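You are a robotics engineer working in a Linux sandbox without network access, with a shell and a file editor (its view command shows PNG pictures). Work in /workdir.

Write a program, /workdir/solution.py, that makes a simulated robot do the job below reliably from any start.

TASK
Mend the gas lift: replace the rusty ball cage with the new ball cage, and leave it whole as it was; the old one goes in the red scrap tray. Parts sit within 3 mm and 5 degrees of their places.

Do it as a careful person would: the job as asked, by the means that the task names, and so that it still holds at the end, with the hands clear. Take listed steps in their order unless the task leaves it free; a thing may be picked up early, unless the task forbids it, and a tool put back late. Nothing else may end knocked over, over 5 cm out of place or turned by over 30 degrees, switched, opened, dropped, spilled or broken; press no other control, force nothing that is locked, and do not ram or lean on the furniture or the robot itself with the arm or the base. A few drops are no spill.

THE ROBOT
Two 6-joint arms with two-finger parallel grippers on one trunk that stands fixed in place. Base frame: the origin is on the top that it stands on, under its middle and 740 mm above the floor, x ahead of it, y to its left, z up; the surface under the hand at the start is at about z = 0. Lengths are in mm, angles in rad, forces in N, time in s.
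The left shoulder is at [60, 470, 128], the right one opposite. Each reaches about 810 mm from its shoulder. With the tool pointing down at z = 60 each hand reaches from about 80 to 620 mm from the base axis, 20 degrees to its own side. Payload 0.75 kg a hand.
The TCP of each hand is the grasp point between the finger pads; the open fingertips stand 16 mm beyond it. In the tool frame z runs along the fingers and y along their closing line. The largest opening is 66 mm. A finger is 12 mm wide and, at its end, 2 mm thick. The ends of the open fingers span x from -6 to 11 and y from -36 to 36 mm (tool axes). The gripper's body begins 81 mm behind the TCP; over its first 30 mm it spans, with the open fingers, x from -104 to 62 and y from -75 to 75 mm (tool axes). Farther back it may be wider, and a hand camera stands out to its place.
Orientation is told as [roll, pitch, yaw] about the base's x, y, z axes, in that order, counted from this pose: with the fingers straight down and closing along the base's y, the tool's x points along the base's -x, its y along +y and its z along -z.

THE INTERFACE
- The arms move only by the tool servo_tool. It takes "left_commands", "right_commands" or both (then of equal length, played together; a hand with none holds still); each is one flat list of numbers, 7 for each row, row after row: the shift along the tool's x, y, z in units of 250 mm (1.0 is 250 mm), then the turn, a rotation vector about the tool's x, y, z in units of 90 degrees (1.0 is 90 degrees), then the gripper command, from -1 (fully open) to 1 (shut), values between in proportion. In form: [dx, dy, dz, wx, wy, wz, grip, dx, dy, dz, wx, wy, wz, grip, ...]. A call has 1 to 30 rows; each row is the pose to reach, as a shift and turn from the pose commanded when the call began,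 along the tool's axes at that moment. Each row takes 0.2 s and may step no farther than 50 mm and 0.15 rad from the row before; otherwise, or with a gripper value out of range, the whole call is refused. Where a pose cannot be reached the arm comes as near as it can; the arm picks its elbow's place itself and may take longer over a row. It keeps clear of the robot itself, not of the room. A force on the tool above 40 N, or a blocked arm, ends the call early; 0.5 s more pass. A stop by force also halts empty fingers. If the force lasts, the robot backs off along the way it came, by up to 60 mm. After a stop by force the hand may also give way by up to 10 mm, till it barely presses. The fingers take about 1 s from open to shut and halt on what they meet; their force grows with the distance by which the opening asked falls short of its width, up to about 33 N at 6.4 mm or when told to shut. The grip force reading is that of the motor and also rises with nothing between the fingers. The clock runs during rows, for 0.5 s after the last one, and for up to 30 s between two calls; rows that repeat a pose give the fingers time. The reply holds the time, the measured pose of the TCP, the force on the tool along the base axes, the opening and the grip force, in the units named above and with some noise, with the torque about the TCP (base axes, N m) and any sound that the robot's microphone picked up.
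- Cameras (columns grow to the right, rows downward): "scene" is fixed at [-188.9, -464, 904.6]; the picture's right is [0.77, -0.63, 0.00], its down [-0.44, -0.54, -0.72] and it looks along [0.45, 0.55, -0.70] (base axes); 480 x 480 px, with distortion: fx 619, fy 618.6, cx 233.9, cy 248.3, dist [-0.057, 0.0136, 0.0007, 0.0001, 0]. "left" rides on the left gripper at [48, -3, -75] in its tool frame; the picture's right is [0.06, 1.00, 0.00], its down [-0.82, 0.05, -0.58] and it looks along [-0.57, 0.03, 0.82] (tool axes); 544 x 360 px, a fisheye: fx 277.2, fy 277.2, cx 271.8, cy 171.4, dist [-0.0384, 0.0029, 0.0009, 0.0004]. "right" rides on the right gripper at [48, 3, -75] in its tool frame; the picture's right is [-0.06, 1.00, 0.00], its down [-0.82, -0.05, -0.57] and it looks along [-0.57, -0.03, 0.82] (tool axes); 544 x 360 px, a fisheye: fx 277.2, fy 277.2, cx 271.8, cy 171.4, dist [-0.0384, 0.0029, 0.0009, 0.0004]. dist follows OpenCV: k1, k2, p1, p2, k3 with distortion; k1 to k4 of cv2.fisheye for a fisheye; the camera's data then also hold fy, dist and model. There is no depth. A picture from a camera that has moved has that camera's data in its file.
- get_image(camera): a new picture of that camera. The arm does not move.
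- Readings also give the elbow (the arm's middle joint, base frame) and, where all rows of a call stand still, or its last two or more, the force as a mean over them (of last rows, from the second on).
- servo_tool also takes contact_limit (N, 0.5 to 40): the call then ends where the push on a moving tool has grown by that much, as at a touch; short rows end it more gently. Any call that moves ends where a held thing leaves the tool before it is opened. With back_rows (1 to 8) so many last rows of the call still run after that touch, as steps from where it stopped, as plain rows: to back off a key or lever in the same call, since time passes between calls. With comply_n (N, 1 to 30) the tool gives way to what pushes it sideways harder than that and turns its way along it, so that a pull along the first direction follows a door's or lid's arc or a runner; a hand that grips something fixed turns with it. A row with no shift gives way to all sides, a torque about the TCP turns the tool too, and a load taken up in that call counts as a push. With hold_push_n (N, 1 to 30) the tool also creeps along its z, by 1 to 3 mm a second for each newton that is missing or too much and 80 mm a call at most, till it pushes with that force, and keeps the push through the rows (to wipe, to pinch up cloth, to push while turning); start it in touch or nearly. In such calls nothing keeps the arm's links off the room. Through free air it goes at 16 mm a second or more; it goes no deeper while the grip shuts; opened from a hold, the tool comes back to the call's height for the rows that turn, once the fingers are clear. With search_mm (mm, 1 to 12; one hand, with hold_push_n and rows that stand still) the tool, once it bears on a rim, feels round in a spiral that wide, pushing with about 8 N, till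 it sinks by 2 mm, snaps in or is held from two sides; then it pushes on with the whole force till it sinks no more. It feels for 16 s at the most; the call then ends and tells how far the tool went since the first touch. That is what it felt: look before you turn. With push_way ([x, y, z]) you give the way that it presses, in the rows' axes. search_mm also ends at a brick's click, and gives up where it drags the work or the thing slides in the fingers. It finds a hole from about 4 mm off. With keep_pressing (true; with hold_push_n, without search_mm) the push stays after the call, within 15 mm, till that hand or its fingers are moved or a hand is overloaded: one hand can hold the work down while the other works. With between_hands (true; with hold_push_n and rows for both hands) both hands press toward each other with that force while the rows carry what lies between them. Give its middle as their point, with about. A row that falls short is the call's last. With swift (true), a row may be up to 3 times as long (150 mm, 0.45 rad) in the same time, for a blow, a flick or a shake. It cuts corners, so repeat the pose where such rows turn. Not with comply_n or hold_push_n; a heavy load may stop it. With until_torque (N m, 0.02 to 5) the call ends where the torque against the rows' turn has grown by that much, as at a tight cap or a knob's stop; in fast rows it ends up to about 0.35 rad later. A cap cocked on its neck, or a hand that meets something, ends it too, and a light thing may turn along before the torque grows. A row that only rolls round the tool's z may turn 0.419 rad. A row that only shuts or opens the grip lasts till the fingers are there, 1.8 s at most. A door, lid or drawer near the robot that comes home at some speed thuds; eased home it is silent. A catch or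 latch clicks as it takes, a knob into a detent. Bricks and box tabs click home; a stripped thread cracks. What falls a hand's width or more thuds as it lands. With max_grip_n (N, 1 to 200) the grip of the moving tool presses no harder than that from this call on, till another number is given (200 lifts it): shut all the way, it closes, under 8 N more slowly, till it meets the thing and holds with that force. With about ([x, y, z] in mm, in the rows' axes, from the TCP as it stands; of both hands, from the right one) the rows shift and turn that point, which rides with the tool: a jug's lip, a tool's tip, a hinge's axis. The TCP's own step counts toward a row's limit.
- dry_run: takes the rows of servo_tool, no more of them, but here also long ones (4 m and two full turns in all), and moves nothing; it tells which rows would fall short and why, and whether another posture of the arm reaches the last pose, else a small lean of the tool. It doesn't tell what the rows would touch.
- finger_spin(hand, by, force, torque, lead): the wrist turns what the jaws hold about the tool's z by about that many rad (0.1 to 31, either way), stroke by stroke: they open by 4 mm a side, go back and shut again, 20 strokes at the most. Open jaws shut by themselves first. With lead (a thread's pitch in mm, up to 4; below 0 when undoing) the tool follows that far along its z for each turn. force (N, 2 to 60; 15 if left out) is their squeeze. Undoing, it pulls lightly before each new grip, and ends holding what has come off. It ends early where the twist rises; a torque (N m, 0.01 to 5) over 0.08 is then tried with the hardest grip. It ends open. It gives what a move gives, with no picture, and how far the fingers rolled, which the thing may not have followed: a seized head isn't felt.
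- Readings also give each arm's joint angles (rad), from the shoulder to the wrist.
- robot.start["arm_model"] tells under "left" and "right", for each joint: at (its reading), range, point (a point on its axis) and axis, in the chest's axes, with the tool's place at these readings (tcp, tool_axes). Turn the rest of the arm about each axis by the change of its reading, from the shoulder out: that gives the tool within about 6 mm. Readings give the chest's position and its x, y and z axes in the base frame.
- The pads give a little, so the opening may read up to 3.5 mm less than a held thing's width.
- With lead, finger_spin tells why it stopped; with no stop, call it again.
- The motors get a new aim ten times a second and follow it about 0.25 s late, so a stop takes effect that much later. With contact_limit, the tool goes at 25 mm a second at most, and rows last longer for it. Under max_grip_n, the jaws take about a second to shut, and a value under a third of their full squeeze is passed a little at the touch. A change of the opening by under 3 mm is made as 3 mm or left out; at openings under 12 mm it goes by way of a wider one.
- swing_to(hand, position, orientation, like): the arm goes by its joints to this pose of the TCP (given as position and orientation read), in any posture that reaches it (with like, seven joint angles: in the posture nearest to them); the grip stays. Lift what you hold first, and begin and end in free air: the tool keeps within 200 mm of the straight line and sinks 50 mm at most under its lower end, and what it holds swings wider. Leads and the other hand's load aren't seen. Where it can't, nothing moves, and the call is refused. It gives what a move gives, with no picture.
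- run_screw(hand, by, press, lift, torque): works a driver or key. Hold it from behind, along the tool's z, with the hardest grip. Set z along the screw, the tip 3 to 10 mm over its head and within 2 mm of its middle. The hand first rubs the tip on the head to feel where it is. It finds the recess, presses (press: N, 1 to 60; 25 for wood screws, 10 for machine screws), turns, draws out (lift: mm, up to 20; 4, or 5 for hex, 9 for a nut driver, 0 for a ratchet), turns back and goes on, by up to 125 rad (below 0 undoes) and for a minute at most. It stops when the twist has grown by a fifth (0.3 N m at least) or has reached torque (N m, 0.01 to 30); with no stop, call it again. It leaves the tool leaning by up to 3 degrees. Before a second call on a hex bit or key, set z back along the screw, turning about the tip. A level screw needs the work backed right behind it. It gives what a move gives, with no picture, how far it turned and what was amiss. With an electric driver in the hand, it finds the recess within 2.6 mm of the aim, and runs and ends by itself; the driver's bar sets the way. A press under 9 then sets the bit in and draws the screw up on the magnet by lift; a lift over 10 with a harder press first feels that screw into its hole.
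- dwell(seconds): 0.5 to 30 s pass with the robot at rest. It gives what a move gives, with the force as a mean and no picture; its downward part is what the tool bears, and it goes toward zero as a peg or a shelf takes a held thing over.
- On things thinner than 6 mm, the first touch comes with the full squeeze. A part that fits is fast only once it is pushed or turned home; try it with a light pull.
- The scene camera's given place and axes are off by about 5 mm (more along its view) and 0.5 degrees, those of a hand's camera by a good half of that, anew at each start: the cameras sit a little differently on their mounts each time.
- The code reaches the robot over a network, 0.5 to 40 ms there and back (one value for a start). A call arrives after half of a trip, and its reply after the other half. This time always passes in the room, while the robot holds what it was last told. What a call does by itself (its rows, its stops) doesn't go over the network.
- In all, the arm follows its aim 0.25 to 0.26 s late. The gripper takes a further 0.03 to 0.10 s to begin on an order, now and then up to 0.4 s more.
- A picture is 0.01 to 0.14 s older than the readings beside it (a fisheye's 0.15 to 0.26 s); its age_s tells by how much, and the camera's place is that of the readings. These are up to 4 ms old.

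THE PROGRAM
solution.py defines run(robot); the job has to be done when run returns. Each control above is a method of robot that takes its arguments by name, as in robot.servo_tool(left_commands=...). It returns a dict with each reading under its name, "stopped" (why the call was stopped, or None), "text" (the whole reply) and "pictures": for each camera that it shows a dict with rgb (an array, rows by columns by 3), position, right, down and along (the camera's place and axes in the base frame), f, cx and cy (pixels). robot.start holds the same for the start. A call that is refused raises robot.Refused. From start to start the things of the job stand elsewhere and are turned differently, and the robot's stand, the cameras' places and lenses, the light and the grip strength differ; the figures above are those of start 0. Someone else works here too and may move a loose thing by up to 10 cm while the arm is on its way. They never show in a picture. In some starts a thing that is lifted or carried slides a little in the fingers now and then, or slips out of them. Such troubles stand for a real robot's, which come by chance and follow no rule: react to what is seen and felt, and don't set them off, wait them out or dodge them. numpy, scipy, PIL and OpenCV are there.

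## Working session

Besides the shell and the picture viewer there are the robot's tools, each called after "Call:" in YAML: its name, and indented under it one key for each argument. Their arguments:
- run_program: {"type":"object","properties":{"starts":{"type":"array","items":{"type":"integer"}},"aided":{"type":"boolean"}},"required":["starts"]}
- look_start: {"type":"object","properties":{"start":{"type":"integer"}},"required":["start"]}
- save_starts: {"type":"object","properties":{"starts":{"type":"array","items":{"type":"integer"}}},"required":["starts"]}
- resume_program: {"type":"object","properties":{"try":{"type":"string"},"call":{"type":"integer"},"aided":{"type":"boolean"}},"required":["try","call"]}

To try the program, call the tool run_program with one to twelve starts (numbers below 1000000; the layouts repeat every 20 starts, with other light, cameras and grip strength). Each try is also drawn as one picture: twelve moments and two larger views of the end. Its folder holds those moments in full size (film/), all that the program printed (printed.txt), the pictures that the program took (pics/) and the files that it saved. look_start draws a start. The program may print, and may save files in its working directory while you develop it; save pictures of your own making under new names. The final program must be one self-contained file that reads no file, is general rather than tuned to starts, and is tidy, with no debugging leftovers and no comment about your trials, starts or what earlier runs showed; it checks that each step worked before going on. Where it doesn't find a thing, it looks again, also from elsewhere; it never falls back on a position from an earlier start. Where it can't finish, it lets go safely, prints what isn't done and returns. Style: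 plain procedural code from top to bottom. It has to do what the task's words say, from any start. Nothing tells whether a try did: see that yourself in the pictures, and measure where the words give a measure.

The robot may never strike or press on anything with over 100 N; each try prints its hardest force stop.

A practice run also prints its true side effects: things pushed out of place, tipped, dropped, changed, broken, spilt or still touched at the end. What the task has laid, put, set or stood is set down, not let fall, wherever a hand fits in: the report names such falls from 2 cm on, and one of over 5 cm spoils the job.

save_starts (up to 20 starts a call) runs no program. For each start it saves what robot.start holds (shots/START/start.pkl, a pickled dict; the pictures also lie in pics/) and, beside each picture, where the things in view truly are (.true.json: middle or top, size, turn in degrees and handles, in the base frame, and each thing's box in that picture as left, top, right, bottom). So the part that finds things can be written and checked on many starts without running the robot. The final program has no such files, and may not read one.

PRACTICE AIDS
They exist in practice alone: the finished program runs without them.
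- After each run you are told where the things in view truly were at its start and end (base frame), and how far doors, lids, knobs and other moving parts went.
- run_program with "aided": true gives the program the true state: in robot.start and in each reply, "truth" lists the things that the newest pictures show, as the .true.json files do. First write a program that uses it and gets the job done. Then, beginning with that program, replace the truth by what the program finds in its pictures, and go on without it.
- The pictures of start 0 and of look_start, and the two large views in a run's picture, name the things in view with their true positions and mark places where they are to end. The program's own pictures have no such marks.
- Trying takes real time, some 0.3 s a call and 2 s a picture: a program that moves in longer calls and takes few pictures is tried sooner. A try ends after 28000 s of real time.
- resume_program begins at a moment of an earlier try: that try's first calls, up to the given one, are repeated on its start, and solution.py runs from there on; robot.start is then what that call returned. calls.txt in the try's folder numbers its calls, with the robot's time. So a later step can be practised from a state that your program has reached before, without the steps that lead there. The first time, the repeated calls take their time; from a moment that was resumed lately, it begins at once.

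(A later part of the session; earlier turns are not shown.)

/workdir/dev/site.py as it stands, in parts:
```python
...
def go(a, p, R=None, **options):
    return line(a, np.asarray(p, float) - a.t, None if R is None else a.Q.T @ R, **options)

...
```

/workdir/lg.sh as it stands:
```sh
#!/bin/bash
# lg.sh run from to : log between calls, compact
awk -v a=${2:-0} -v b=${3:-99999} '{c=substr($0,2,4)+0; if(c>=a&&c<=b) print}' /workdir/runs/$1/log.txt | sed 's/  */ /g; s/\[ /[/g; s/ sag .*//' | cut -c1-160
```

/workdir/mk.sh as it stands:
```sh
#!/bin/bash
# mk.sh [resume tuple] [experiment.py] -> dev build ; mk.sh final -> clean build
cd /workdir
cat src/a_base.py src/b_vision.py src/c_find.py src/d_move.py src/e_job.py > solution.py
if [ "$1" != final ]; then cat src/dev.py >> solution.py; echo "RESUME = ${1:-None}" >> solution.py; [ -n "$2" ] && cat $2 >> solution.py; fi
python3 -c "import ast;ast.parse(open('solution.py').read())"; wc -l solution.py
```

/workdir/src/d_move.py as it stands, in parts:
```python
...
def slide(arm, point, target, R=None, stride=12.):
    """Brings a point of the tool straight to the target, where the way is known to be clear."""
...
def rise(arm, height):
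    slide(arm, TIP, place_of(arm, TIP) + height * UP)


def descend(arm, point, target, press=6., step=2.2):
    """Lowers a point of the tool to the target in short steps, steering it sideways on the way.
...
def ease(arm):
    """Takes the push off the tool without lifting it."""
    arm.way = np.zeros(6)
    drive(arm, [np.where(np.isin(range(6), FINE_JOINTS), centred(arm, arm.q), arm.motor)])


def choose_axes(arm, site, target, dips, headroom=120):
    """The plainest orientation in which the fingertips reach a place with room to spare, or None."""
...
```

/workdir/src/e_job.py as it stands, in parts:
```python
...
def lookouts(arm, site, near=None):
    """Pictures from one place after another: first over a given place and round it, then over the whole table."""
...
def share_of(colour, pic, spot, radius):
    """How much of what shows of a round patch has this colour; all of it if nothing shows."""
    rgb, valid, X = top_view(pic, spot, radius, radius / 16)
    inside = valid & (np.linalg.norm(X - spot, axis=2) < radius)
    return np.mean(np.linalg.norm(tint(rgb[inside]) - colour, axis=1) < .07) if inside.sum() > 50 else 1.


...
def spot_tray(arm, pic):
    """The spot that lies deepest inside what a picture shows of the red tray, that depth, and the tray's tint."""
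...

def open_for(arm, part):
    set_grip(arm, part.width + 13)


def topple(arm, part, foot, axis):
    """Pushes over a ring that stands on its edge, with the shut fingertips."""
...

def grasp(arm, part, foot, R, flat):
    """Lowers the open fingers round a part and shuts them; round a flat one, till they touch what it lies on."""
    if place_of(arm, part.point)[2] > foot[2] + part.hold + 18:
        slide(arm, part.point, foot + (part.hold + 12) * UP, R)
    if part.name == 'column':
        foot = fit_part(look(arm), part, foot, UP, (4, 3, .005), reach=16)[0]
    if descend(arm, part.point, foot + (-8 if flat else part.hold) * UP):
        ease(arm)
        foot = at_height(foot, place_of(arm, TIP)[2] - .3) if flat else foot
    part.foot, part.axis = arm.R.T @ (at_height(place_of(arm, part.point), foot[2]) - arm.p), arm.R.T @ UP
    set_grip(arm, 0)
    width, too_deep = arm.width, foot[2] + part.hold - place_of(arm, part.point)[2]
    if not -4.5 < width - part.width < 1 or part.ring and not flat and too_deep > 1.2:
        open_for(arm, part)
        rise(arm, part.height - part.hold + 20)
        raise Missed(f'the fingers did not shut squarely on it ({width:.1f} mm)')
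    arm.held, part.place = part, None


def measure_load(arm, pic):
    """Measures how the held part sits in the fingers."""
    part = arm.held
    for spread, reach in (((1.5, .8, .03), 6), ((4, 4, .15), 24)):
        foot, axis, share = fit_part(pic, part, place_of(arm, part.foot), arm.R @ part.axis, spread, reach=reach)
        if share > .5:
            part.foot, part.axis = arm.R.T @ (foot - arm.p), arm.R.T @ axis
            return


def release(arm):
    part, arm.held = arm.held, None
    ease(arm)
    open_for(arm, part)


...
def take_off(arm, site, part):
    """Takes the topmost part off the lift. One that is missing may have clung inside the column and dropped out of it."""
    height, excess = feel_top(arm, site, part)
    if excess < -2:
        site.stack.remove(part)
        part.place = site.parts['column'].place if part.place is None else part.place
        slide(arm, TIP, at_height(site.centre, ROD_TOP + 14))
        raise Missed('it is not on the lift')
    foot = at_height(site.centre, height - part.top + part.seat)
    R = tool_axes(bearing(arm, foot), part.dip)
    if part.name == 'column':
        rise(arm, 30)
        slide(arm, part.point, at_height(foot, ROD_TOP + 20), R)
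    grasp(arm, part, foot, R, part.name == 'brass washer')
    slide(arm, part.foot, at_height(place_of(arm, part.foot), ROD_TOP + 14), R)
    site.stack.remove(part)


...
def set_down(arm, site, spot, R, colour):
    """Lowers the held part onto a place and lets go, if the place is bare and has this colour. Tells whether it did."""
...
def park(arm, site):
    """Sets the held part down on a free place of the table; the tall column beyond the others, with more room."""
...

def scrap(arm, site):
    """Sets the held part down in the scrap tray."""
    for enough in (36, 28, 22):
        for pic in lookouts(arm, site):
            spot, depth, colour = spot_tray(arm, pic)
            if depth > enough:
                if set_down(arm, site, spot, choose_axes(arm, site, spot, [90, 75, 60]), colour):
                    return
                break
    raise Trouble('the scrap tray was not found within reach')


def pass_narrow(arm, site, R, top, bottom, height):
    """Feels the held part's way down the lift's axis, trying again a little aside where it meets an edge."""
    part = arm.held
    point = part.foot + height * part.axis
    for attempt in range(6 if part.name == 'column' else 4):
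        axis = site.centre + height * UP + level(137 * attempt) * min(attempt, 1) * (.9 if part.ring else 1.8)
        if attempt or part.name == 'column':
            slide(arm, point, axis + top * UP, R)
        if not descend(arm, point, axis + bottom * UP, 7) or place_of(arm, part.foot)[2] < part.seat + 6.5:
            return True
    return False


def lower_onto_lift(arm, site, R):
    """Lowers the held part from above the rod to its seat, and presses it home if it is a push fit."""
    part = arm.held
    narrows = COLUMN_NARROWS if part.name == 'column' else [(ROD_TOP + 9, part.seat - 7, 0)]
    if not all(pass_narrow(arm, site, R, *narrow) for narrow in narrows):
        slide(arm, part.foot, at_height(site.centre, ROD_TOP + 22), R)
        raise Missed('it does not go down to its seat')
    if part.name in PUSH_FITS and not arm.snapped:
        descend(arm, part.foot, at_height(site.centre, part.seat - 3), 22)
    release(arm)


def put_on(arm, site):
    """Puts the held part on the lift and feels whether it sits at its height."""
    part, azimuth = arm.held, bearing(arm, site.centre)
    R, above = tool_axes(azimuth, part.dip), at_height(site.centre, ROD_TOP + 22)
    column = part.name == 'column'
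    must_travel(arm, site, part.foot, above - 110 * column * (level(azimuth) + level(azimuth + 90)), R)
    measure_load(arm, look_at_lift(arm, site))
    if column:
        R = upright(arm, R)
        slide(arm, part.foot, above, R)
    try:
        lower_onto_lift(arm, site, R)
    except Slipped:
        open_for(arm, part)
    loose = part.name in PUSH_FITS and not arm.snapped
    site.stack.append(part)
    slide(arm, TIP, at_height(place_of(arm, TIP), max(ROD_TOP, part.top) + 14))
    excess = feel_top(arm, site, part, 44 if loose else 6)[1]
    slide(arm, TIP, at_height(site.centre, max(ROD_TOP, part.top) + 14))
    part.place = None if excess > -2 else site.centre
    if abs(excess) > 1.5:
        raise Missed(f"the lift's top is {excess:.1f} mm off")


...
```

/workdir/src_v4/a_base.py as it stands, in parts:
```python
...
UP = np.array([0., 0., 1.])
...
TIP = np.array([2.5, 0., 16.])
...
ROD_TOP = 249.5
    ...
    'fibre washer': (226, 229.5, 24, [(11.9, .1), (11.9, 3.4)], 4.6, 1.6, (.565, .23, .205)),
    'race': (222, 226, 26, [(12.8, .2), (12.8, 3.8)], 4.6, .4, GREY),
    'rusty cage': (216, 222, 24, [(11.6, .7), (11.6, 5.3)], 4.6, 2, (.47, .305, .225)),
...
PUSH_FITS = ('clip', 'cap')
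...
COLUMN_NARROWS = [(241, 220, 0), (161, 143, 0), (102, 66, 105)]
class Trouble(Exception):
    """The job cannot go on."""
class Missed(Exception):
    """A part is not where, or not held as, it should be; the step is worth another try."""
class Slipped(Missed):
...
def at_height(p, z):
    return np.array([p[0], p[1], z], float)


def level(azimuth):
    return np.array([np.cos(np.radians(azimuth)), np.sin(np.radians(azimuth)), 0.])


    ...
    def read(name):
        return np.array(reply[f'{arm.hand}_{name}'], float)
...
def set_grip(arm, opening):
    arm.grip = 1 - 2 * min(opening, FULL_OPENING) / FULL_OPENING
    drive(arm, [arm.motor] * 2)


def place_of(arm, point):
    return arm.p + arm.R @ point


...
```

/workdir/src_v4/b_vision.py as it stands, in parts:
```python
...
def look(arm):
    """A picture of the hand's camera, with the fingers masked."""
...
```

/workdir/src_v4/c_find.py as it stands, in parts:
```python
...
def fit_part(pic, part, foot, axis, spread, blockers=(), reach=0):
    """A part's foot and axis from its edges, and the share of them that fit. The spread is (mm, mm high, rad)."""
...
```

```bash
cd /workdir && cp -r src src_v5
python3 - <<'EOF'
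import re
p='src/e_job.py'; s=open(p).read()
old=s[s.index("def grasp("):s.index("def measure_load")]
new='''def grasp(arm, part, foot, R, flat, leeway=np.inf):
    """Lowers the open fingers round a part and shuts them; round a flat one, till they touch what it lies on.

    The leeway is how far they may sink below the hold without catching the next part."""
    if place_of(arm, part.point)[2] > foot[2] + part.hold + 18:
        slide(arm, part.point, foot + (part.hold + 12) * UP, R)
    if part.name == 'column':
        foot = fit_part(look(arm), part, foot, UP, (4, 3, .005), reach=16)[0]
    if descend(arm, part.point, foot + (-8 if flat else part.hold) * UP):
        ease(arm)
        foot = at_height(foot, place_of(arm, TIP)[2] - .3) if flat else foot
    part.foot, part.axis = arm.R.T @ (at_height(place_of(arm, part.point), foot[2]) - arm.p), arm.R.T @ UP
    set_grip(arm, 0)
    width = arm.width
    if not -4.5 < width - part.width < 1 or place_of(arm, part.point)[2] < foot[2] + part.hold - leeway:
        open_for(arm, part)
        rise(arm, part.height - part.hold + 20)
        raise Missed(f'the fingers did not shut squarely on it ({width:.1f} mm)')
    arm.held, part.place = part, None


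'''
s=s.replace(old,new)
s=s.replace("""    grasp(arm, part, foot, R, part.name == 'brass washer')
""","""    flat = part.name == 'brass washer'
    grasp(arm, part, foot, R, flat, 1.3 if part.ring and not flat else np.inf)
""")
s=s.replace("""    for attempt in range(6 if part.name == 'column' else 4):
        axis = site.centre + height * UP + level(137 * attempt) * min(attempt, 1) * (.9 if part.ring else 1.8)
""","""    for attempt in range(6):
        axis = site.centre + height * UP + level(137 * attempt) * np.sqrt(attempt) * (.9 if part.ring else 1.3)
""")
old=s[s.index("def lower_onto_lift("):s.index("def put_on")]
new='''def lower_onto_lift(arm, site, R):
    """Lowers the held part to its seat, presses it home if it is a push fit, and lets go. One that jams is lifted again."""
    part = arm.held
    narrows = COLUMN_NARROWS if part.name == 'column' else [(ROD_TOP + 9, part.seat - 7, 0)]
    if not all(pass_narrow(arm, site, R, *narrow) for narrow in narrows):
        return slide(arm, part.foot, at_height(site.centre, ROD_TOP + 22), R)
    if part.name in PUSH_FITS and not arm.snapped:
        descend(arm, part.foot, at_height(site.centre, part.seat - 3), 22)
    release(arm)


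'''
s=s.replace(old,new)
s=s.replace("""        open_for(arm, part)
    loose = part.name""","""        open_for(arm, part)
    if arm.held:
        park(arm, site)
        raise Missed('it does not go down to its seat and needs a new hold')
    loose = part.name""")
old=s[s.index("def scrap("):s.index("def pass_narrow")]
new='''def scrap(arm, site):
    """Sets the held part down in the scrap tray and looks whether it lies there."""
    part = arm.held
    for enough in (36, 28, 22):
        for pic in lookouts(arm, site):
            spot, depth, colour = spot_tray(arm, pic)
            if depth > enough:
                if not set_down(arm, site, spot, choose_axes(arm, site, spot, [90, 75, 60]), colour):
                    break
                rise(arm, 40)
                if share_of(colour, look(arm), part.place, 26) < .25:
                    raise Missed('it lies beside the tray')
                return
    raise Trouble('the scrap tray was not found within reach')


'''
s=s.replace(old,new)
s=s.replace("'race': (222, 226, 26, [(12.8, .2), (12.8, 3.8)], 4.6, .4","XX")
open(p,'w').write(s)
EOF
./mk.sh; grep -h "^\[.*tray\|share_of" runs/032_start{6,8,15}/log.txt | tail -30 | cut -c1-100
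```

```text
1192 solution.py
[  94  107.7] share_of 1.00 [ 267.7 -340.4    0.0]
[ 215  251.9] share_of 1.00 [ 223.8 -288.1    0.0]
[ 267  306.4] share_of 1.00 [ 174.9 -253.9    0.0]
[ 300  340.4] tray [233.1  59.0   4.0] 37
[ 302  344.2] share_of 1.00 [231.6  54.2   4.0]
[ 751  791.4] PRINT Done: the new ball cage is in, the lift is whole, and the rusty cage lies in the
[  27   31.8] share_of 1.00 [ 304.9 -470.0    0.0]
[  61   70.4] share_of 1.00 [ 292.9 -394.3    0.0]
[  94  107.6] share_of 1.00 [ 267.7 -340.2    0.0]
[ 184  210.7] share_of 1.00 [ 223.8 -287.9    0.0]
[ 256  284.9] share_of 1.00 [ 174.9 -253.7    0.0]
[ 291  320.9] tray [360.1  87.8   4.0] 6
[ 293  323.2] tray [293.7  80.6   4.0] 22
[ 295  326.2] tray [317.2  81.8   4.0] 27
[ 297  328.8] tray [246.8 157.6   4.0] 13
[ 316  353.7] tray [360.2  87.3   4.0] 6
[ 318  355.9] tray [294.2  85.4   4.0] 25
[ 320  358.9] tray [317.3  84.4   4.0] 30
[ 322  361.5] tray [249.0 157.0   4.0] 13
[ 324  363.7] tray [ 295.2 -107.3    4.0] 3
[ 326  366.2] tray [ 431.3 -261.7    4.0] 0
[ 328  369.6] tray [254.3 158.9   4.0] 17
[ 330  373.9] tray [ 553.8 -401.2    4.0] 0
[ 332  376.8] tray [ 292.6 -247.6    4.0] 4
[ 334  380.1] tray [ 681.3 -387.8    4.0] 0
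[ 336  383.9] tray [358.7  88.8   4.0] 6
[ 338  386.2] tray [295.1  81.2   4.0] 24
[ 340  389.3] tray [315.3  84.7   4.0] 29
[ 342  395.1] share_of 1.00 [313.2  80.2   4.0]
[ 858  905.3] PRINT Done: the new ball cage is in, the lift is whole, and the rusty cage lies in the
```

```bash
cd /workdir && python3 - <<'EOF'
p='src/e_job.py'; s=open(p).read()
old=s[s.index("def scrap("):s.index("def pass_narrow")]
new='''def scrap(arm, site):
    """Sets the held part down in the scrap tray and looks whether it lies there."""
    part, sightings = arm.held, [(None, 22, None)]
    for pic in lookouts(arm, site):
        sightings.append(spot_tray(arm, pic))
        if sightings[-1][1] > 34:
            break
    spot, _, colour = max(sightings, key=lambda sighting: sighting[1])
    if spot is None or not set_down(arm, site, spot, choose_axes(arm, site, spot, [90, 75, 60]), colour):
        raise Missed('the scrap tray is not found within reach')
    rise(arm, 40)
    if share_of(colour, look(arm), part.place, 26) < .25:
        raise Missed('it lies beside the tray')


'''
s=s.replace(old,new)
open(p,'w').write(s)
EOF
./mk.sh
```

```text
1191 solution.py
```

Call:
run_program:
  starts: [12,16,17,18,19,33,35,48,50,55,71,93]
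  aided: true

```text
start 12: the program ran to its end; ended at 862 s after 810 calls; force stops 0; side effects: none; picture: runs/033_start12/film.png
truly, at the start (base frame, mm): new ball cage middle [167.0, 12.0, 22.0], turned -90.0 degrees; outer column middle [287.0, -157.0, 153.0], turned -90.0 degrees; column end cap middle [287.0, -157.0, 243.0], turned -90.0 degrees; red scrap tray top [303.0, 34.0, 4.0], turned -83.0 degrees; arm pad middle [342.0, 378.0, 37.0], turned -90.0 degrees; pad plate middle [420.0, 378.0, 21.0], turned -90.0 degrees; armrest leaflet middle [566.0, 533.0, 133.0], turned -90.0 degrees; armrest column middle [367.0, 764.0, 105.0], turned -90.0 degrees; height trigger middle [227.0, 738.0, 31.0], turned -90.0 degrees; post collar middle [292.0, 778.0, 24.0], turned -90.0 degrees
truly, at the end (base frame, mm): new ball cage middle [287.0, -157.0, 219.0], turned -106.0 degrees; outer column middle [287.0, -157.0, 153.0], turned -82.0 degrees; column end cap middle [287.0, -157.0, 243.0], turned -82.0 degrees; rusty ball cage middle [310.0, 28.0, 7.0], turned -105.0 degrees; red scrap tray top [307.0, 30.0, 4.0], turned -83.0 degrees; arm pad middle [342.0, 378.0, 37.0], turned -90.0 degrees; pad plate middle [420.0, 378.0, 21.0], turned -90.0 degrees; armrest leaflet middle [566.0, 533.0, 133.0], turned -90.0 degrees; armrest column middle [367.0, 764.0, 105.0], turned -90.0 degrees; height trigger middle [227.0, 738.0, 31.0], turned -90.0 degrees; post collar middle [292.0, 778.0, 24.0], turned -90.0 degrees
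clip: the fingers did not shut squarely on it (20.6 mm); trying again
fibre washer: it is not on the lift; trying again
race: the fingers did not shut squarely on it (24.6 mm); trying again
race: the fingers did not shut squarely on it (24.6 mm); trying again
Done: the new ball cage is in, the lift is whole, and the rusty cage lies in the scrap tray.

start 16: the program ran to its end; ended at 750 s after 689 calls; force stops 0; side effects: none; picture: runs/033_start16/film.png
truly, at the start (base frame, mm): new ball cage middle [238.0, 12.0, 22.0], turned -90.0 degrees; outer column middle [358.0, -157.0, 153.0], turned -90.0 degrees; column end cap middle [358.0, -157.0, 243.0], turned -90.0 degrees; red scrap tray top [394.0, -3.0, 4.0], turned -94.0 degrees; arm pad middle [413.0, 378.0, 37.0], turned -90.0 degrees; pad plate middle [491.0, 378.0, 21.0], turned -90.0 degrees; height trigger middle [298.0, 738.0, 31.0], turned -90.0 degrees; armrest column middle [438.0, 764.0, 105.0], turned -90.0 degrees; armrest leaflet middle [637.0, 533.0, 133.0], turned -90.0 degrees; post collar middle [363.0, 778.0, 24.0], turned -90.0 degrees
truly, at the end (base frame, mm): new ball cage middle [358.0, -157.0, 219.0], turned -112.0 degrees; outer column middle [358.0, -157.0, 153.0], turned -88.0 degrees; column end cap middle [358.0, -157.0, 243.0], turned -89.0 degrees; rusty ball cage middle [402.0, -1.0, 7.0], turned -121.0 degrees; red scrap tray top [395.0, -9.0, 4.0], turned -94.0 degrees; arm pad middle [413.0, 378.0, 37.0], turned -90.0 degrees; pad plate middle [491.0, 378.0, 21.0], turned -90.0 degrees; height trigger middle [298.0, 738.0, 31.0], turned -90.0 degrees; armrest column middle [438.0, 764.0, 105.0], turned -90.0 degrees; armrest leaflet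 middle [637.0, 533.0, 133.0], turned -90.0 degrees; post collar middle [363.0, 778.0, 24.0], turned -90.0 degrees
Done: the new ball cage is in, the lift is whole, and the rusty cage lies in the scrap tray.

start 17: the program ran to its end; ended at 666 s after 601 calls; force stops 0; side effects: none; picture: runs/033_start17/film.png
truly, at the start (base frame, mm): new ball cage middle [167.0, 83.0, 22.0], turned -90.0 degrees; outer column middle [287.0, -87.0, 153.0], turned -90.0 degrees; column end cap middle [287.0, -86.0, 243.0], turned -90.0 degrees; red scrap tray top [288.0, 117.0, 4.0], turned -85.0 degrees; arm pad middle [342.0, 449.0, 37.0], turned -90.0 degrees; pad plate middle [420.0, 449.0, 21.0], turned -90.0 degrees; armrest leaflet middle [566.0, 604.0, 133.0], turned -90.0 degrees; armrest column middle [367.0, 835.0, 105.0], turned -90.0 degrees
truly, at the end (base frame, mm): rubber bumper middle [287.0, -87.0, 206.0], turned -90.0 degrees; bearing race middle [287.0, -87.0, 214.0], turned -90.0 degrees; new ball cage middle [287.0, -87.0, 219.0], turned 78.0 degrees; bearing race middle [287.0, -87.0, 224.0], turned -102.0 degrees; fibre washer middle [287.0, -87.0, 228.0], turned -100.0 degrees; outer column middle [473.0, -380.0, 80.0], turned -127.0 degrees; brass washer middle [271.0, -326.0, 2.0], turned -120.0 degrees; retaining clip middle [298.0, -381.0, 5.0], turned -140.0 degrees; column end cap middle [311.0, -459.0, 18.0], turned -147.0 degrees; rusty ball cage middle [279.0, 102.0, 7.0], turned -92.0 degrees; red scrap tray top [286.0, 117.0, 4.0], turned -86.0 degrees; arm pad middle [342.0, 449.0, 37.0], turned -90.0 degrees; pad plate middle [420.0, 449.0, 21.0], turned -90.0 degrees; armrest leaflet middle [566.0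, 604.0, 133.0], turned -90.0 degrees; armrest column middle [367.0, 835.0, 105.0], turned -90.0 degrees
new cage: it does not go down to its seat and needs a new hold; trying again
Stopped: the column was not found within reach.
Not done: put on the column, put on the brass washer, put on the clip, put on the cap

start 18: the program ran to its end; ended at 815 s after 766 calls; force stops 0; side effects: none; picture: runs/033_start18/film.png
truly, at the start (base frame, mm): new ball cage middle [167.0, 83.0, 22.0], turned -90.0 degrees; outer column middle [287.0, -87.0, 153.0], turned -90.0 degrees; column end cap middle [287.0, -86.0, 243.0], turned -90.0 degrees; red scrap tray top [303.0, 57.0, 4.0], turned -79.0 degrees; arm pad middle [342.0, 449.0, 37.0], turned -90.0 degrees; pad plate middle [420.0, 449.0, 21.0], turned -90.0 degrees; armrest leaflet middle [566.0, 604.0, 133.0], turned -90.0 degrees; armrest column middle [367.0, 835.0, 105.0], turned -90.0 degrees
truly, at the end (base frame, mm): new ball cage middle [287.0, -86.0, 219.0], turned -108.0 degrees; outer column middle [287.0, -86.0, 153.0], turned -88.0 degrees; column end cap middle [287.0, -86.0, 243.0], turned -90.0 degrees; rusty ball cage middle [299.0, 40.0, 7.0], turned -170.0 degrees; red scrap tray top [301.0, 50.0, 4.0], turned -79.0 degrees; arm pad middle [342.0, 449.0, 37.0], turned -90.0 degrees; pad plate middle [420.0, 449.0, 21.0], turned -90.0 degrees; armrest leaflet middle [566.0, 604.0, 133.0], turned -90.0 degrees; armrest column middle [367.0, 835.0, 105.0], turned -90.0 degrees
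fibre washer: it is not on the lift; trying again
Done: the new ball cage is in, the lift is whole, and the rusty cage lies in the scrap tray.

start 19: the program ran to its end; ended at 533 s after 487 calls; force stops 0; side effects: none; picture: runs/033_start19/film.png
truly, at the start (base frame, mm): new ball cage middle [167.0, 83.0, 22.0], turned -90.0 degrees; outer column middle [287.0, -87.0, 153.0], turned -90.0 degrees; column end cap middle [287.0, -86.0, 243.0], turned -90.0 degrees; red scrap tray top [295.0, 57.0, 4.0], turned -67.0 degrees; arm pad middle [342.0, 449.0, 37.0], turned -90.0 degrees; pad plate middle [420.0, 449.0, 21.0], turned -90.0 degrees; armrest leaflet middle [566.0, 604.0, 133.0], turned -90.0 degrees; armrest column middle [367.0, 835.0, 105.0], turned -90.0 degrees
truly, at the end (base frame, mm): rubber bumper middle [287.0, -86.0, 206.0], turned -90.0 degrees; bearing race middle [287.0, -86.0, 214.0], turned -90.0 degrees; new ball cage middle [287.0, -87.0, 219.0], turned -98.0 degrees; bearing race middle [287.0, -86.0, 224.0], turned -98.0 degrees; fibre washer middle [224.0, -290.0, 2.0], turned -115.0 degrees; outer column middle [427.0, -282.0, 80.0], turned -121.0 degrees; brass washer middle [267.0, -344.0, 2.0], turned -127.0 degrees; retaining clip middle [293.0, -401.0, 5.0], turned -139.0 degrees; column end cap middle [302.0, -478.0, 18.0], turned -142.0 degrees; rusty ball cage middle [300.0, 49.0, 7.0], turned -151.0 degrees; red scrap tray top [295.0, 57.0, 4.0], turned -67.0 degrees; arm pad middle [342.0, 449.0, 37.0], turned -90.0 degrees; pad plate middle [420.0, 449.0, 21.0], turned -90.0 degrees; armrest leaflet middle [566.0, 604.0, 133.0], turned -90.0 degrees; armrest column middle [367.0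, 835.0, 105.0], turned -90.0 degrees
fibre washer: it is not on the lift; trying again
rusty cage: the fingers did not shut squarely on it (22.0 mm); trying again
Stopped: there is no clear way to [288.0 -77.0 272.0].
Not done: put on the fibre washer, put on the column, put on the brass washer, put on the clip, put on the cap

start 33: the program ran to its end; ended at 743 s after 702 calls; force stops 0; side effects: none; picture: runs/033_start33/film.png
truly, at the start (base frame, mm): new ball cage middle [167.0, 12.0, 22.0], turned -90.0 degrees; outer column middle [287.0, -157.0, 153.0], turned -90.0 degrees; column end cap middle [287.0, -157.0, 243.0], turned -90.0 degrees; red scrap tray top [302.0, 75.0, 4.0], turned -108.0 degrees; arm pad middle [342.0, 378.0, 37.0], turned -90.0 degrees; pad plate middle [420.0, 378.0, 21.0], turned -90.0 degrees; armrest leaflet middle [566.0, 533.0, 133.0], turned -90.0 degrees; armrest column middle [367.0, 764.0, 105.0], turned -90.0 degrees; height trigger middle [227.0, 738.0, 31.0], turned -90.0 degrees; post collar middle [292.0, 778.0, 24.0], turned -90.0 degrees
truly, at the end (base frame, mm): new ball cage middle [287.0, -157.0, 219.0], turned -107.0 degrees; outer column middle [287.0, -157.0, 153.0], turned -81.0 degrees; column end cap middle [287.0, -157.0, 243.0], turned -82.0 degrees; rusty ball cage middle [292.0, 63.0, 7.0], turned -83.0 degrees; red scrap tray top [300.0, 75.0, 4.0], turned -109.0 degrees; arm pad middle [342.0, 378.0, 37.0], turned -90.0 degrees; pad plate middle [420.0, 378.0, 21.0], turned -90.0 degrees; armrest leaflet middle [566.0, 533.0, 133.0], turned -90.0 degrees; armrest column middle [367.0, 764.0, 105.0], turned -90.0 degrees; height trigger middle [227.0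, 738.0, 31.0], turned -90.0 degrees; post collar middle [292.0, 778.0, 24.0], turned -90.0 degrees
Done: the new ball cage is in, the lift is whole, and the rusty cage lies in the scrap tray.

start 35: the program ran to its end; ended at 804 s after 753 calls; force stops 0; side effects: none; picture: runs/033_start35/film.png
truly, at the start (base frame, mm): new ball cage middle [167.0, 83.0, 22.0], turned -90.0 degrees; outer column middle [287.0, -87.0, 153.0], turned -90.0 degrees; column end cap middle [287.0, -86.0, 243.0], turned -90.0 degrees; red scrap tray top [310.0, 119.0, 4.0], turned -66.0 degrees; arm pad middle [342.0, 449.0, 37.0], turned -90.0 degrees; pad plate middle [420.0, 449.0, 21.0], turned -90.0 degrees; armrest leaflet middle [566.0, 604.0, 133.0], turned -90.0 degrees; armrest column middle [367.0, 835.0, 105.0], turned -90.0 degrees
truly, at the end (base frame, mm): new ball cage middle [287.0, -87.0, 219.0], turned -108.0 degrees; outer column middle [287.0, -86.0, 153.0], turned -95.0 degrees; column end cap middle [287.0, -86.0, 243.0], turned -90.0 degrees; rusty ball cage middle [314.0, 94.0, 7.0], turned -149.0 degrees; red scrap tray top [310.0, 118.0, 4.0], turned -66.0 degrees; arm pad middle [342.0, 449.0, 37.0], turned -90.0 degrees; pad plate middle [420.0, 449.0, 21.0], turned -90.0 degrees; armrest leaflet middle [566.0, 604.0, 133.0], turned -90.0 degrees; armrest column middle [367.0, 835.0, 105.0], turned -90.0 degrees
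fibre washer: it is not on the lift; trying again
Done: the new ball cage is in, the lift is whole, and the rusty cage lies in the scrap tray.

start 48: the program ran to its end; ended at 747 s after 707 calls; force stops 0; side effects: none; picture: runs/033_start48/film.png
truly, at the start (base frame, mm): new ball cage middle [132.0, 47.0, 22.0], turned -90.0 degrees; outer column middle [252.0, -122.0, 153.0], turned -90.0 degrees; column end cap middle [252.0, -122.0, 243.0], turned -90.0 degrees; red scrap tray top [243.0, 89.0, 4.0], turned -78.0 degrees; arm pad middle [307.0, 413.0, 37.0], turned -90.0 degrees; pad plate middle [385.0, 413.0, 21.0], turned -90.0 degrees; armrest leaflet middle [531.0, 568.0, 133.0], turned -90.0 degrees; armrest column middle [332.0, 799.0, 105.0], turned -90.0 degrees; height trigger middle [192.0, 773.0, 31.0], turned -90.0 degrees
truly, at the end (base frame, mm): new ball cage middle [252.0, -122.0, 219.0], turned -52.0 degrees; outer column middle [251.0, -121.0, 153.0], turned -86.0 degrees; column end cap middle [251.0, -121.0, 243.0], turned -90.0 degrees; rusty ball cage middle [231.0, 78.0, 7.0], turned -106.0 degrees; red scrap tray top [241.0, 89.0, 4.0], turned -78.0 degrees; arm pad middle [307.0, 413.0, 37.0], turned -90.0 degrees; pad plate middle [385.0, 413.0, 21.0], turned -90.0 degrees; armrest leaflet middle [531.0, 568.0, 133.0], turned -90.0 degrees; armrest column middle [332.0, 799.0, 105.0], turned -90.0 degrees; height trigger middle [192.0, 773.0, 31.0], turned -90.0 degrees
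Done: the new ball cage is in, the lift is whole, and the rusty cage lies in the scrap tray.

start 50: the program ran to its end; ended at 861 s after 787 calls; force stops 0; side effects: none; picture: runs/033_start50/film.png
truly, at the start (base frame, mm): new ball cage middle [167.0, 12.0, 22.0], turned -90.0 degrees; outer column middle [287.0, -157.0, 153.0], turned -90.0 degrees; column end cap middle [287.0, -157.0, 243.0], turned -90.0 degrees; red scrap tray top [304.0, 9.0, 4.0], turned -57.0 degrees; arm pad middle [342.0, 378.0, 37.0], turned -90.0 degrees; pad plate middle [420.0, 378.0, 21.0], turned -90.0 degrees; armrest leaflet middle [566.0, 533.0, 133.0], turned -90.0 degrees; armrest column middle [367.0, 764.0, 105.0], turned -90.0 degrees; height trigger middle [227.0, 738.0, 31.0], turned -90.0 degrees; post collar middle [292.0, 778.0, 24.0], turned -90.0 degrees
truly, at the end (base frame, mm): new ball cage middle [287.0, -157.0, 219.0], turned -111.0 degrees; outer column middle [287.0, -157.0, 153.0], turned -93.0 degrees; column end cap middle [287.0, -157.0, 243.0], turned -88.0 degrees; rusty ball cage middle [304.0, 4.0, 7.0], turned -154.0 degrees; red scrap tray top [304.0, 10.0, 4.0], turned -57.0 degrees; arm pad middle [342.0, 378.0, 37.0], turned -90.0 degrees; pad plate middle [420.0, 378.0, 21.0], turned -90.0 degrees; armrest leaflet middle [566.0, 533.0, 133.0], turned -90.0 degrees; armrest column middle [367.0, 764.0, 105.0], turned -90.0 degrees; height trigger middle [227.0, 738.0, 31.0], turned -90.0 degrees; post collar middle [292.0, 778.0, 24.0], turned -90.0 degrees
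clip: the fingers did not shut squarely on it (20.4 mm); trying again
race: the fingers did not shut squarely on it (24.6 mm); trying again
rusty cage: the scrap tray is not found within reach; trying again
rusty cage: the scrap tray is not found within reach; trying again
rusty cage: the scrap tray is not found within reach; trying again
rusty cage: the scrap tray is not found within reach; trying again
rusty cage: the scrap tray is not found within reach; trying again
rusty cage: the scrap tray is not found within reach; trying again
Done: the new ball cage is in, the lift is whole, and the rusty cage lies in the scrap tray.

start 55: the program ran to its end; ended at 763 s after 727 calls; force stops 0; side effects: none; picture: runs/033_start55/film.png
truly, at the start (base frame, mm): new ball cage middle [167.0, 83.0, 22.0], turned -90.0 degrees; outer column middle [287.0, -87.0, 153.0], turned -90.0 degrees; column end cap middle [287.0, -86.0, 243.0], turned -90.0 degrees; red scrap tray top [310.0, 119.0, 4.0], turned -66.0 degrees; arm pad middle [342.0, 449.0, 37.0], turned -90.0 degrees; pad plate middle [420.0, 449.0, 21.0], turned -90.0 degrees; armrest leaflet middle [566.0, 604.0, 133.0], turned -90.0 degrees; armrest column middle [367.0, 835.0, 105.0], turned -90.0 degrees
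truly, at the end (base frame, mm): new ball cage middle [287.0, -87.0, 219.0], turned -106.0 degrees; outer column middle [287.0, -87.0, 153.0], turned -88.0 degrees; column end cap middle [287.0, -87.0, 243.0], turned -93.0 degrees; rusty ball cage middle [318.0, 97.0, 7.0], turned -149.0 degrees; red scrap tray top [310.0, 120.0, 4.0], turned -65.0 degrees; arm pad middle [342.0, 449.0, 37.0], turned -90.0 degrees; pad plate middle [420.0, 449.0, 21.0], turned -90.0 degrees; armrest leaflet middle [566.0, 604.0, 133.0], turned -90.0 degrees; armrest column middle [367.0, 835.0, 105.0], turned -90.0 degrees
Done: the new ball cage is in, the lift is whole, and the rusty cage lies in the scrap tray.

start 71: the program ran to its end; ended at 848 s after 793 calls; force stops 0; side effects: none; picture: runs/033_start71/film.png
truly, at the start (base frame, mm): new ball cage middle [96.0, 83.0, 22.0], turned -90.0 degrees; outer column middle [217.0, -87.0, 153.0], turned -90.0 degrees; column end cap middle [216.0, -86.0, 243.0], turned -90.0 degrees; red scrap tray top [221.0, 69.0, 4.0], turned -118.0 degrees; arm pad middle [271.0, 449.0, 37.0], turned -90.0 degrees; pad plate middle [349.0, 449.0, 21.0], turned -90.0 degrees; armrest leaflet middle [495.0, 604.0, 133.0], turned -90.0 degrees; armrest column middle [296.0, 835.0, 105.0], turned -90.0 degrees
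truly, at the end (base frame, mm): new ball cage middle [217.0, -87.0, 219.0], turned -89.0 degrees; outer column middle [216.0, -86.0, 153.0], turned -91.0 degrees; column end cap middle [216.0, -86.0, 243.0], turned -94.0 degrees; rusty ball cage middle [216.0, 64.0, 7.0], turned -142.0 degrees; red scrap tray top [221.0, 70.0, 4.0], turned -118.0 degrees; arm pad middle [271.0, 449.0, 37.0], turned -90.0 degrees; pad plate middle [349.0, 449.0, 21.0], turned -90.0 degrees; armrest leaflet middle [495.0, 604.0, 133.0], turned -90.0 degrees; armrest column middle [296.0, 835.0, 105.0], turned -90.0 degrees
clip: the fingers did not shut squarely on it (19.5 mm); trying again
clip: the fingers did not shut squarely on it (19.5 mm); trying again
fibre washer: it is not on the lift; trying again
rusty cage: the fingers did not shut squarely on it (21.4 mm); trying again
Done: the new ball cage is in, the lift is whole, and the rusty cage lies in the scrap tray.

start 93: the program ran to its end; ended at 736 s after 696 calls; force stops 0; side effects: none; picture: runs/033_start93/film.png
truly, at the start (base frame, mm): new ball cage middle [167.0, 12.0, 22.0], turned -90.0 degrees; outer column middle [287.0, -157.0, 153.0], turned -90.0 degrees; column end cap middle [287.0, -157.0, 243.0], turned -90.0 degrees; red scrap tray top [302.0, 75.0, 4.0], turned -108.0 degrees; arm pad middle [342.0, 378.0, 37.0], turned -90.0 degrees; pad plate middle [420.0, 378.0, 21.0], turned -90.0 degrees; armrest leaflet middle [566.0, 533.0, 133.0], turned -90.0 degrees; armrest column middle [367.0, 764.0, 105.0], turned -90.0 degrees; height trigger middle [227.0, 738.0, 31.0], turned -90.0 degrees; post collar middle [292.0, 778.0, 24.0], turned -90.0 degrees
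truly, at the end (base frame, mm): new ball cage middle [287.0, -158.0, 219.0], turned -113.0 degrees; outer column middle [288.0, -157.0, 153.0], turned -93.0 degrees; column end cap middle [288.0, -157.0, 243.0], turned -88.0 degrees; rusty ball cage middle [294.0, 70.0, 7.0], turned -92.0 degrees; red scrap tray top [299.0, 76.0, 4.0], turned -109.0 degrees; arm pad middle [342.0, 378.0, 37.0], turned -90.0 degrees; pad plate middle [420.0, 378.0, 21.0], turned -90.0 degrees; armrest leaflet middle [566.0, 533.0, 133.0], turned -90.0 degrees; armrest column middle [367.0, 764.0, 105.0], turned -90.0 degrees; height trigger middle [227.0, 738.0, 31.0], turned -90.0 degrees; post collar middle [292.0, 778.0, 24.0], turned -90.0 degrees
Done: the new ball cage is in, the lift is whole, and the rusty cage lies in the scrap tray.
```

```bash
cd /workdir; ./lg.sh 033_start17 520 601 | grep -v nudge | cut -c1-130 | head -70
```

```text
[539 576.6] descended True miss [-0.2 -0.1 7.9]
[540 577.4] ease tip [297.2 -100.4 227.7] F [-4.5 -5.7 -1.4]
[541 578.5] grip 37 -> 36.7 tip [297.1 -100.5 227.9] F [-2.9 -4.9 -4.2]
[542 580.2] slide [297.1 -100.5 263.5] miss [-1.2 -2.0 1.5] F [-0.7 -1.7 -2.3]
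[543 581.1] grip 37 -> 36.7 tip [296.0 -102.5 265.1] F [-0.2 -0.2 -0.9]
[544 582.5] travel True [297.8 -100.0 263.5] miss [-1.2 2.2 -3.0] [-0.3 0.2 0.3]
[545 582.5] look p039 tip [296.6 -97.8 260.5] w 36.7 
[545 582.5] fit_lift 0.65 moves tip by [0.4 -0.1 -0.0] off [0.8 0.1 1.0 -6.7 -1.2 0.5] [297.8 -99.9]
[546 584.1] slide [297.8 -99.9 242.5] miss [0.8 0.5 -2.9] F [2.9 5.1 1.9]
[547 585.4] grip 14 -> 13.5 tip [298.9 -99.4 239.5] F [4.1 7.7 5.3]
[547 585.4] descend [298.9 -99.4 239.5] to [297.8 -99.9 220.5] (6,) F [4.1 7.7 5.3]
[554 590.5] descended True miss [-0.1 0.4 8.9]
[555 591.2] ease tip [297.3 -100.2 229.6] F [-3.3 -6.0 -6.7]
[556 592.3] grip 37 -> 36.7 tip [297.1 -100.1 229.9] F [-3.5 -4.5 -4.8]
[556 592.3] FELT fibre washer -0.1 at 229.4 tip [297.1 -100.1 229.9] (6,)
[557 594.0] slide [297.8 -99.9 263.5] miss [-0.4 -0.0 2.3] F [-4.1 -7.3 -8.7]
[557 594.0] ===== column put_on real 684
[558 595.4] grip 63 -> 62.6 tip [298.4 -99.2 265.9] F [1.1 1.7 0.2]
[559 599.5] travel True [466.5 -396.9 229.5] miss [1.2 2.8 2.1] [0.6 -0.6 0.2]
[560 599.5] look p040 tip [467.8 -394.1 231.6] w 62.6 
[560 599.5] fit_part column 0.43 [475.1 -399.1 -4.6] d [1.1 -1.1 -4.6] tilt [0.1 0.4]
[560 599.5] identify column None None
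[560 599.5] travel False [476.4 -395.1 329.5] miss [-8.6 1.1 -97.9] [0.6 -0.6 0.2]
[561 601.8] travel True [395.1 -338.6 329.5] miss [-2.2 0.5 0.6] [0.1 0.2 0.2]
[562 601.8] look p041 tip [392.9 -338.1 330.1] w 62.6 
[562 601.8] fit_part column 0.65 [476.1 -398.1 -1.8] d [2.0 -2.1 -1.8] tilt [-0.3 0.6]
[562 601.8] identify column [476.1 -398.1 0.0] [0.0 0.0 1.0]
[563 604.6] travel True [476.1 -398.1 189.5] miss [1.4 1.4 2.0] [0.3 -0.6 -0.2]
[564 604.6] look p042 tip [480.0 -396.3 187.2] w 62.6 
[564 604.6] fit_part column 0.49 [466.9 -393.4 -2.9] d [-1.6 3.3 -2.9] tilt [1.8 -1.1]
[564 604.6] identify column None None
[565 607.2] travel True [419.9 -476.4 329.5] miss [-2.8 -0.7 3.3] [0.2 0.1 -0.1]
[566 607.2] look p043 tip [417.0 -477.1 332.8] w 62.6 
[566 607.2] fit_part column 0.59 [471.0 -399.6 -1.2] d [0.7 -0.3 -1.2] tilt [-0.1 0.0]
[566 607.2] identify column [471.0 -399.6 0.0] [0.0 0.0 1.0]
[567 610.0] travel True [471.0 -399.6 189.5] miss [1.1 -1.4 0.5] [0.1 -0.3 0.2]
[568 610.0] look p044 tip [474.6 -400.6 185.7] w 62.6 
[568 610.0] fit_part column 0.48 [464.9 -394.1 -3.2] d [-2.2 2.3 -3.2] tilt [2.2 -0.6]
[568 610.0] identify column None None
[569 614.4] travel True [290.6 -101.1 280.0] miss [-1.6 -1.6 1.5] [-0.3 -0.1 0.2]
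[570 614.4] look p045 tip [289.0 -102.7 281.5] w 62.6 
[570 614.4] identify column None None
[571 616.9] travel True [398.9 -205.3 280.0] miss [0.1 -0.7 -3.0] [-0.3 0.4 -0.1]
[572 616.9] look p046 tip [399.0 -206.0 277.0] w 62.6 
[572 616.9] fit_part column 0.74 [482.2 -399.2 -2.9] d [2.2 -4.7 -2.9] tilt [-0.3 0.6]
[572 616.9] fit_part column 0.41 [255.1 -92.4 0.3] d [0.1 -1.4 0.3] tilt [0.4 0.7]
[572 616.9] identify column [482.2 -399.2 0.0] [0.0 0.0 1.0]
[573 620.9] travel True [482.2 -399.2 189.5] miss [0.6 1.4 0.9] [0.1 -0.2 -0.0]
[574 620.9] look p047 tip [485.3 -397.4 186.0] w 62.6 
[574 620.9] fit_part column 0.49 [467.8 -395.5 -3.6] d [-1.6 2.3 -3.6] tilt [1.8 -0.7]
[574 620.9] identify column None None
[575 625.5] travel True [176.4 -150.5 280.0] miss [1.2 2.8 -5.8] [-0.4 -0.4 0.2]
[576 625.5] look p048 tip [177.6 -147.7 274.2] w 62.6 
[576 625.5] identify column None None
[577 628.0] travel True [143.3 -78.7 280.0] miss [-0.4 -1.2 1.1] [-0.1 0.1 0.4]
[578 628.0] look p049 tip [142.9 -79.9 281.1] w 62.6 
[578 628.0] identify column None None
[579 630.3] travel True [235.0 -190.1 280.0] miss [-1.1 0.4 -2.5] [-0.3 -0.2 0.1]
[580 630.3] look p050 tip [233.9 -189.7 277.5] w 62.6 
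[580 630.3] fit_part column 0.83 [482.5 -395.2 -0.8] d [3.9 -2.3 -0.8] tilt [-0.7 0.2]
[580 630.3] identify column [482.5 -395.2 0.0] [0.0 0.0 1.0]
[581 634.6] travel True [482.5 -395.2 189.5] miss [1.3 -2.1 4.3] [0.2 -0.5 -0.4]
[582 634.6] look p051 tip [486.3 -396.9 189.5] w 62.6 
[582 634.6] identify column None None
[583 638.0] travel True [345.9 -305.0 280.0] miss [-1.0 -0.3 -0.2] [0.1 0.4 -0.1]
[584 638.0] look p052 tip [344.9 -305.3 279.8] w 62.6 
[584 638.0] identify column None None
[585 641.3] travel True [107.0 -204.1 280.0] miss [0.8 4.6 -3.7] [-0.6 -0.4 -0.2]
[586 641.3] look p053 tip [107.8 -199.5 276.3] w 62.6 
[586 641.3] fit_part column 0.46 [-144.8 -202.4 -0.2] d [1.3 -0.6 -0.2] tilt [0.1 -0.5]
```

```bash
cd /workdir && ./lg.sh 033_start19 130 487 | grep -v nudge | grep -E "=====|column|identify|PRINT|travel False|share_of|fit_lift" | cut -c1-130 | head -70
```

```text
[130 143.4] FELT column -0.1 at 232.9 tip [288.6 -78.1 233.0] ()
[134 150.0] fit_part column 0.75 [287.7 -76.8 73.9] d [-0.6 -0.1 1.0] tilt [0.5 -0.0]
[141 156.0] GRASPED column w 49.8 tip-foot [-0.0 -0.9 104.4]
[144 165.5] fit_part column 0.88 [477.4 -395.9 108.3] d [3.0 1.6 0.4] tilt [-0.3 -1.0]
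[144 165.5] load column [53.0 1.2 101.3] [-28.3 -0.7]
[156 178.1] ===== fibre washer park real 251
[159 184.0] fit_lift 0.65 moves tip by [-0.3 -0.5 -0.0] off [-0.9 -0.3 -0.1 5.6 -1.4 0.5] [288.2 -76.7]
[173 197.6] PRINT fibre washer: it is not on the lift; trying again
[173 197.6] ===== column park real 268
[176 203.4] fit_part column 0.55 [472.3 -397.7 -1.5] d [0.7 -0.4 -1.5] tilt [-0.0 0.1]
[176 203.4] identify column [472.3 -397.7 0.0] [0.0 0.0 1.0]
[178 205.9] fit_part column 0.76 [471.2 -396.4 -0.3] d [-2.5 1.7 -0.3] tilt [1.1 -0.4]
[178 205.9] identify column [471.2 -396.4 0.0] [0.0 0.0 1.0]
[180 208.5] fit_part column 0.83 [471.0 -397.8 1.7] d [-0.3 -1.4 1.7] tilt [0.1 -0.4]
[186 213.7] GRASPED column w 49.6 tip-foot [-0.0 -2.2 106.5]
[189 217.7] fit_part column 0.87 [429.0 -273.8 110.9] d [0.0 0.3 1.7] tilt [2.8 1.7]
[189 217.7] load column [57.7 -0.2 98.8] [-31.0 -0.0]
[205 236.8] identify fibre washer [471.2 -397.9 0.0] [0.0 0.0 1.0]
[207 238.6] identify fibre washer [471.3 -398.5 0.0] [0.0 0.0 1.0]
[220 255.3] share_of 1.00 [224.0 -287.8 0.0]
[231 265.8] ===== race park real 338
[234 271.5] fit_lift 0.68 moves tip by [0.0 -0.0 0.0] off [-0.9 -0.3 -0.1 5.6 -1.4 0.5] [288.2 -76.7]
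[251 290.4] share_of 1.00 [175.1 -253.6 0.0]
[262 301.3] ===== rusty cage scrap real 379
[265 306.8] fit_lift 0.71 moves tip by [-0.0 0.3 0.0] off [-0.8 -0.3 -0.1 5.5 -1.5 0.4] [288.2 -76.7]
[285 325.5] PRINT rusty cage: the fingers did not shut squarely on it (22.0 mm); trying again
[288 327.7] fit_lift 0.71 moves tip by [-0.2 -0.1 -0.0] off [-0.8 -0.3 -0.1 5.5 -1.4 0.4] [288.2 -76.7]
[309 351.3] share_of 1.00 [297.1 51.0 4.0]
[326 366.9] share_of 0.77 [300.8 55.8 4.0]
[326 366.9] ===== new cage put_on real 444
[329 372.9] identify new cage [166.0 90.7 19.0] [0.0 0.0 1.0]
[331 377.8] identify new cage [165.9 89.5 19.0] [0.0 0.0 1.0]
[342 391.4] fit_lift 0.70 moves tip by [0.3 0.2 0.0] off [-0.9 -0.3 -0.1 5.6 -1.5 0.4] [288.2 -76.7]
[376 417.8] fit_lift 0.63 moves tip by [-0.2 -0.2 -0.0] off [-0.8 -0.3 -0.1 5.5 -1.5 0.3] [288.2 -76.7]
[389 430.6] ===== race put_on real 508
[392 435.9] identify race [177.8 -248.1 0.0] [0.0 0.0 1.0]
[394 438.0] identify race [178.0 -247.9 0.0] [0.0 0.0 1.0]
[406 453.1] fit_lift 0.63 moves tip by [0.3 0.1 0.0] off [-1.0 -0.3 -0.1 5.7 -1.5 0.6] [288.2 -76.7]
[440 479.8] fit_lift 0.66 moves tip by [-0.4 0.0 -0.0] off [-0.8 -0.4 0.0 5.6 -1.6 0.6] [288.1 -76.6]
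[452 491.6] ===== fibre washer put_on real 581
[455 496.9] identify fibre washer [227.7 -282.9 0.0] [0.0 0.0 1.0]
[457 499.0] identify fibre washer None None
[459 501.1] identify fibre washer [148.3 -262.1 0.0] [0.0 0.0 1.0]
[461 504.1] identify fibre washer [147.9 -265.0 0.0] [0.0 0.0 1.0]
[472 514.4] travel False [288.1 -76.6 271.5] miss [-140.6 -187.7 -235.6] [3.7 -2.2 6.8]
[472 514.4] PRINT Stopped: there is no clear way to [288.0 -77.0 272.0].
[472 514.4] PRINT Not done: put on the fibre washer, put on the column, put on the brass washer, put on the clip, put on the cap
[474 516.4] share_of 1.00 [224.0 -287.8 0.0]
```

```bash
cd /workdir && grep -E "tray|share_of|travel False" runs/033_start50/log.txt | sed 's/  */ /g' | cut -c1-110 | tail -40
```

```text
[ 27 32.6] share_of 1.00 [ 305.0 -470.0 0.0]
[ 82 90.8] share_of 1.00 [ 293.0 -394.3 0.0]
[ 116 129.6] share_of 1.00 [ 267.8 -340.2 0.0]
[ 189 218.4] share_of 1.00 [ 223.9 -287.9 0.0]
[ 242 277.1] share_of 1.00 [ 175.0 -253.7 0.0]
[ 275 313.2] tray [289.0 -1.6 4.0] 29
[ 277 315.3] tray [303.9 -3.1 4.0] 41
[ 279 319.6] share_of 0.61 [301.5 -7.6 4.0]
[ 279 319.6] PRINT rusty cage: the scrap tray is not found within reach; trying again
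[ 281 323.2] tray [290.1 -3.6 4.0] 28
[ 283 325.6] tray [309.7 -2.7 4.0] 43
[ 285 329.9] share_of 0.47 [307.3 -7.1 4.0]
[ 285 329.9] PRINT rusty cage: the scrap tray is not found within reach; trying again
[ 287 333.5] tray [287.7 -6.1 4.0] 27
[ 289 335.9] tray [309.4 -3.3 4.0] 43
[ 291 340.2] share_of 0.45 [307.1 -7.7 4.0]
[ 291 340.2] PRINT rusty cage: the scrap tray is not found within reach; trying again
[ 293 343.8] tray [289.1 -1.7 4.0] 28
[ 295 346.4] tray [299.9 4.8 4.0] 39
[ 297 350.7] share_of 0.84 [297.6 0.3 4.0]
[ 297 350.7] PRINT rusty cage: the scrap tray is not found within reach; trying again
[ 299 354.1] tray [288.1 -4.6 4.0] 26
[ 301 356.5] tray [300.7 4.0 4.0] 39
[ 303 360.9] share_of 0.88 [298.4 -0.4 4.0]
[ 303 360.9] PRINT rusty cage: the scrap tray is not found within reach; trying again
[ 305 364.2] tray [288.8 -2.4 4.0] 27
[ 307 366.6] tray [304.5 -0.1 4.0] 41
[ 309 371.0] share_of 0.57 [302.2 -4.5 4.0]
[ 309 371.0] PRINT rusty cage: the scrap tray is not found within reach; trying again
[ 311 374.6] tray [290.4 -0.4 4.0] 28
[ 313 376.9] tray [298.4 4.2 4.0] 40
[ 315 381.3] share_of 0.97 [296.1 -0.3 4.0]
[ 331 396.9] share_of 0.65 [299.5 5.1 4.0]
[ 786 857.5] PRINT Done: the new ball cage is in, the lift is whole, and the rusty cage lies in the scrap tray
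```

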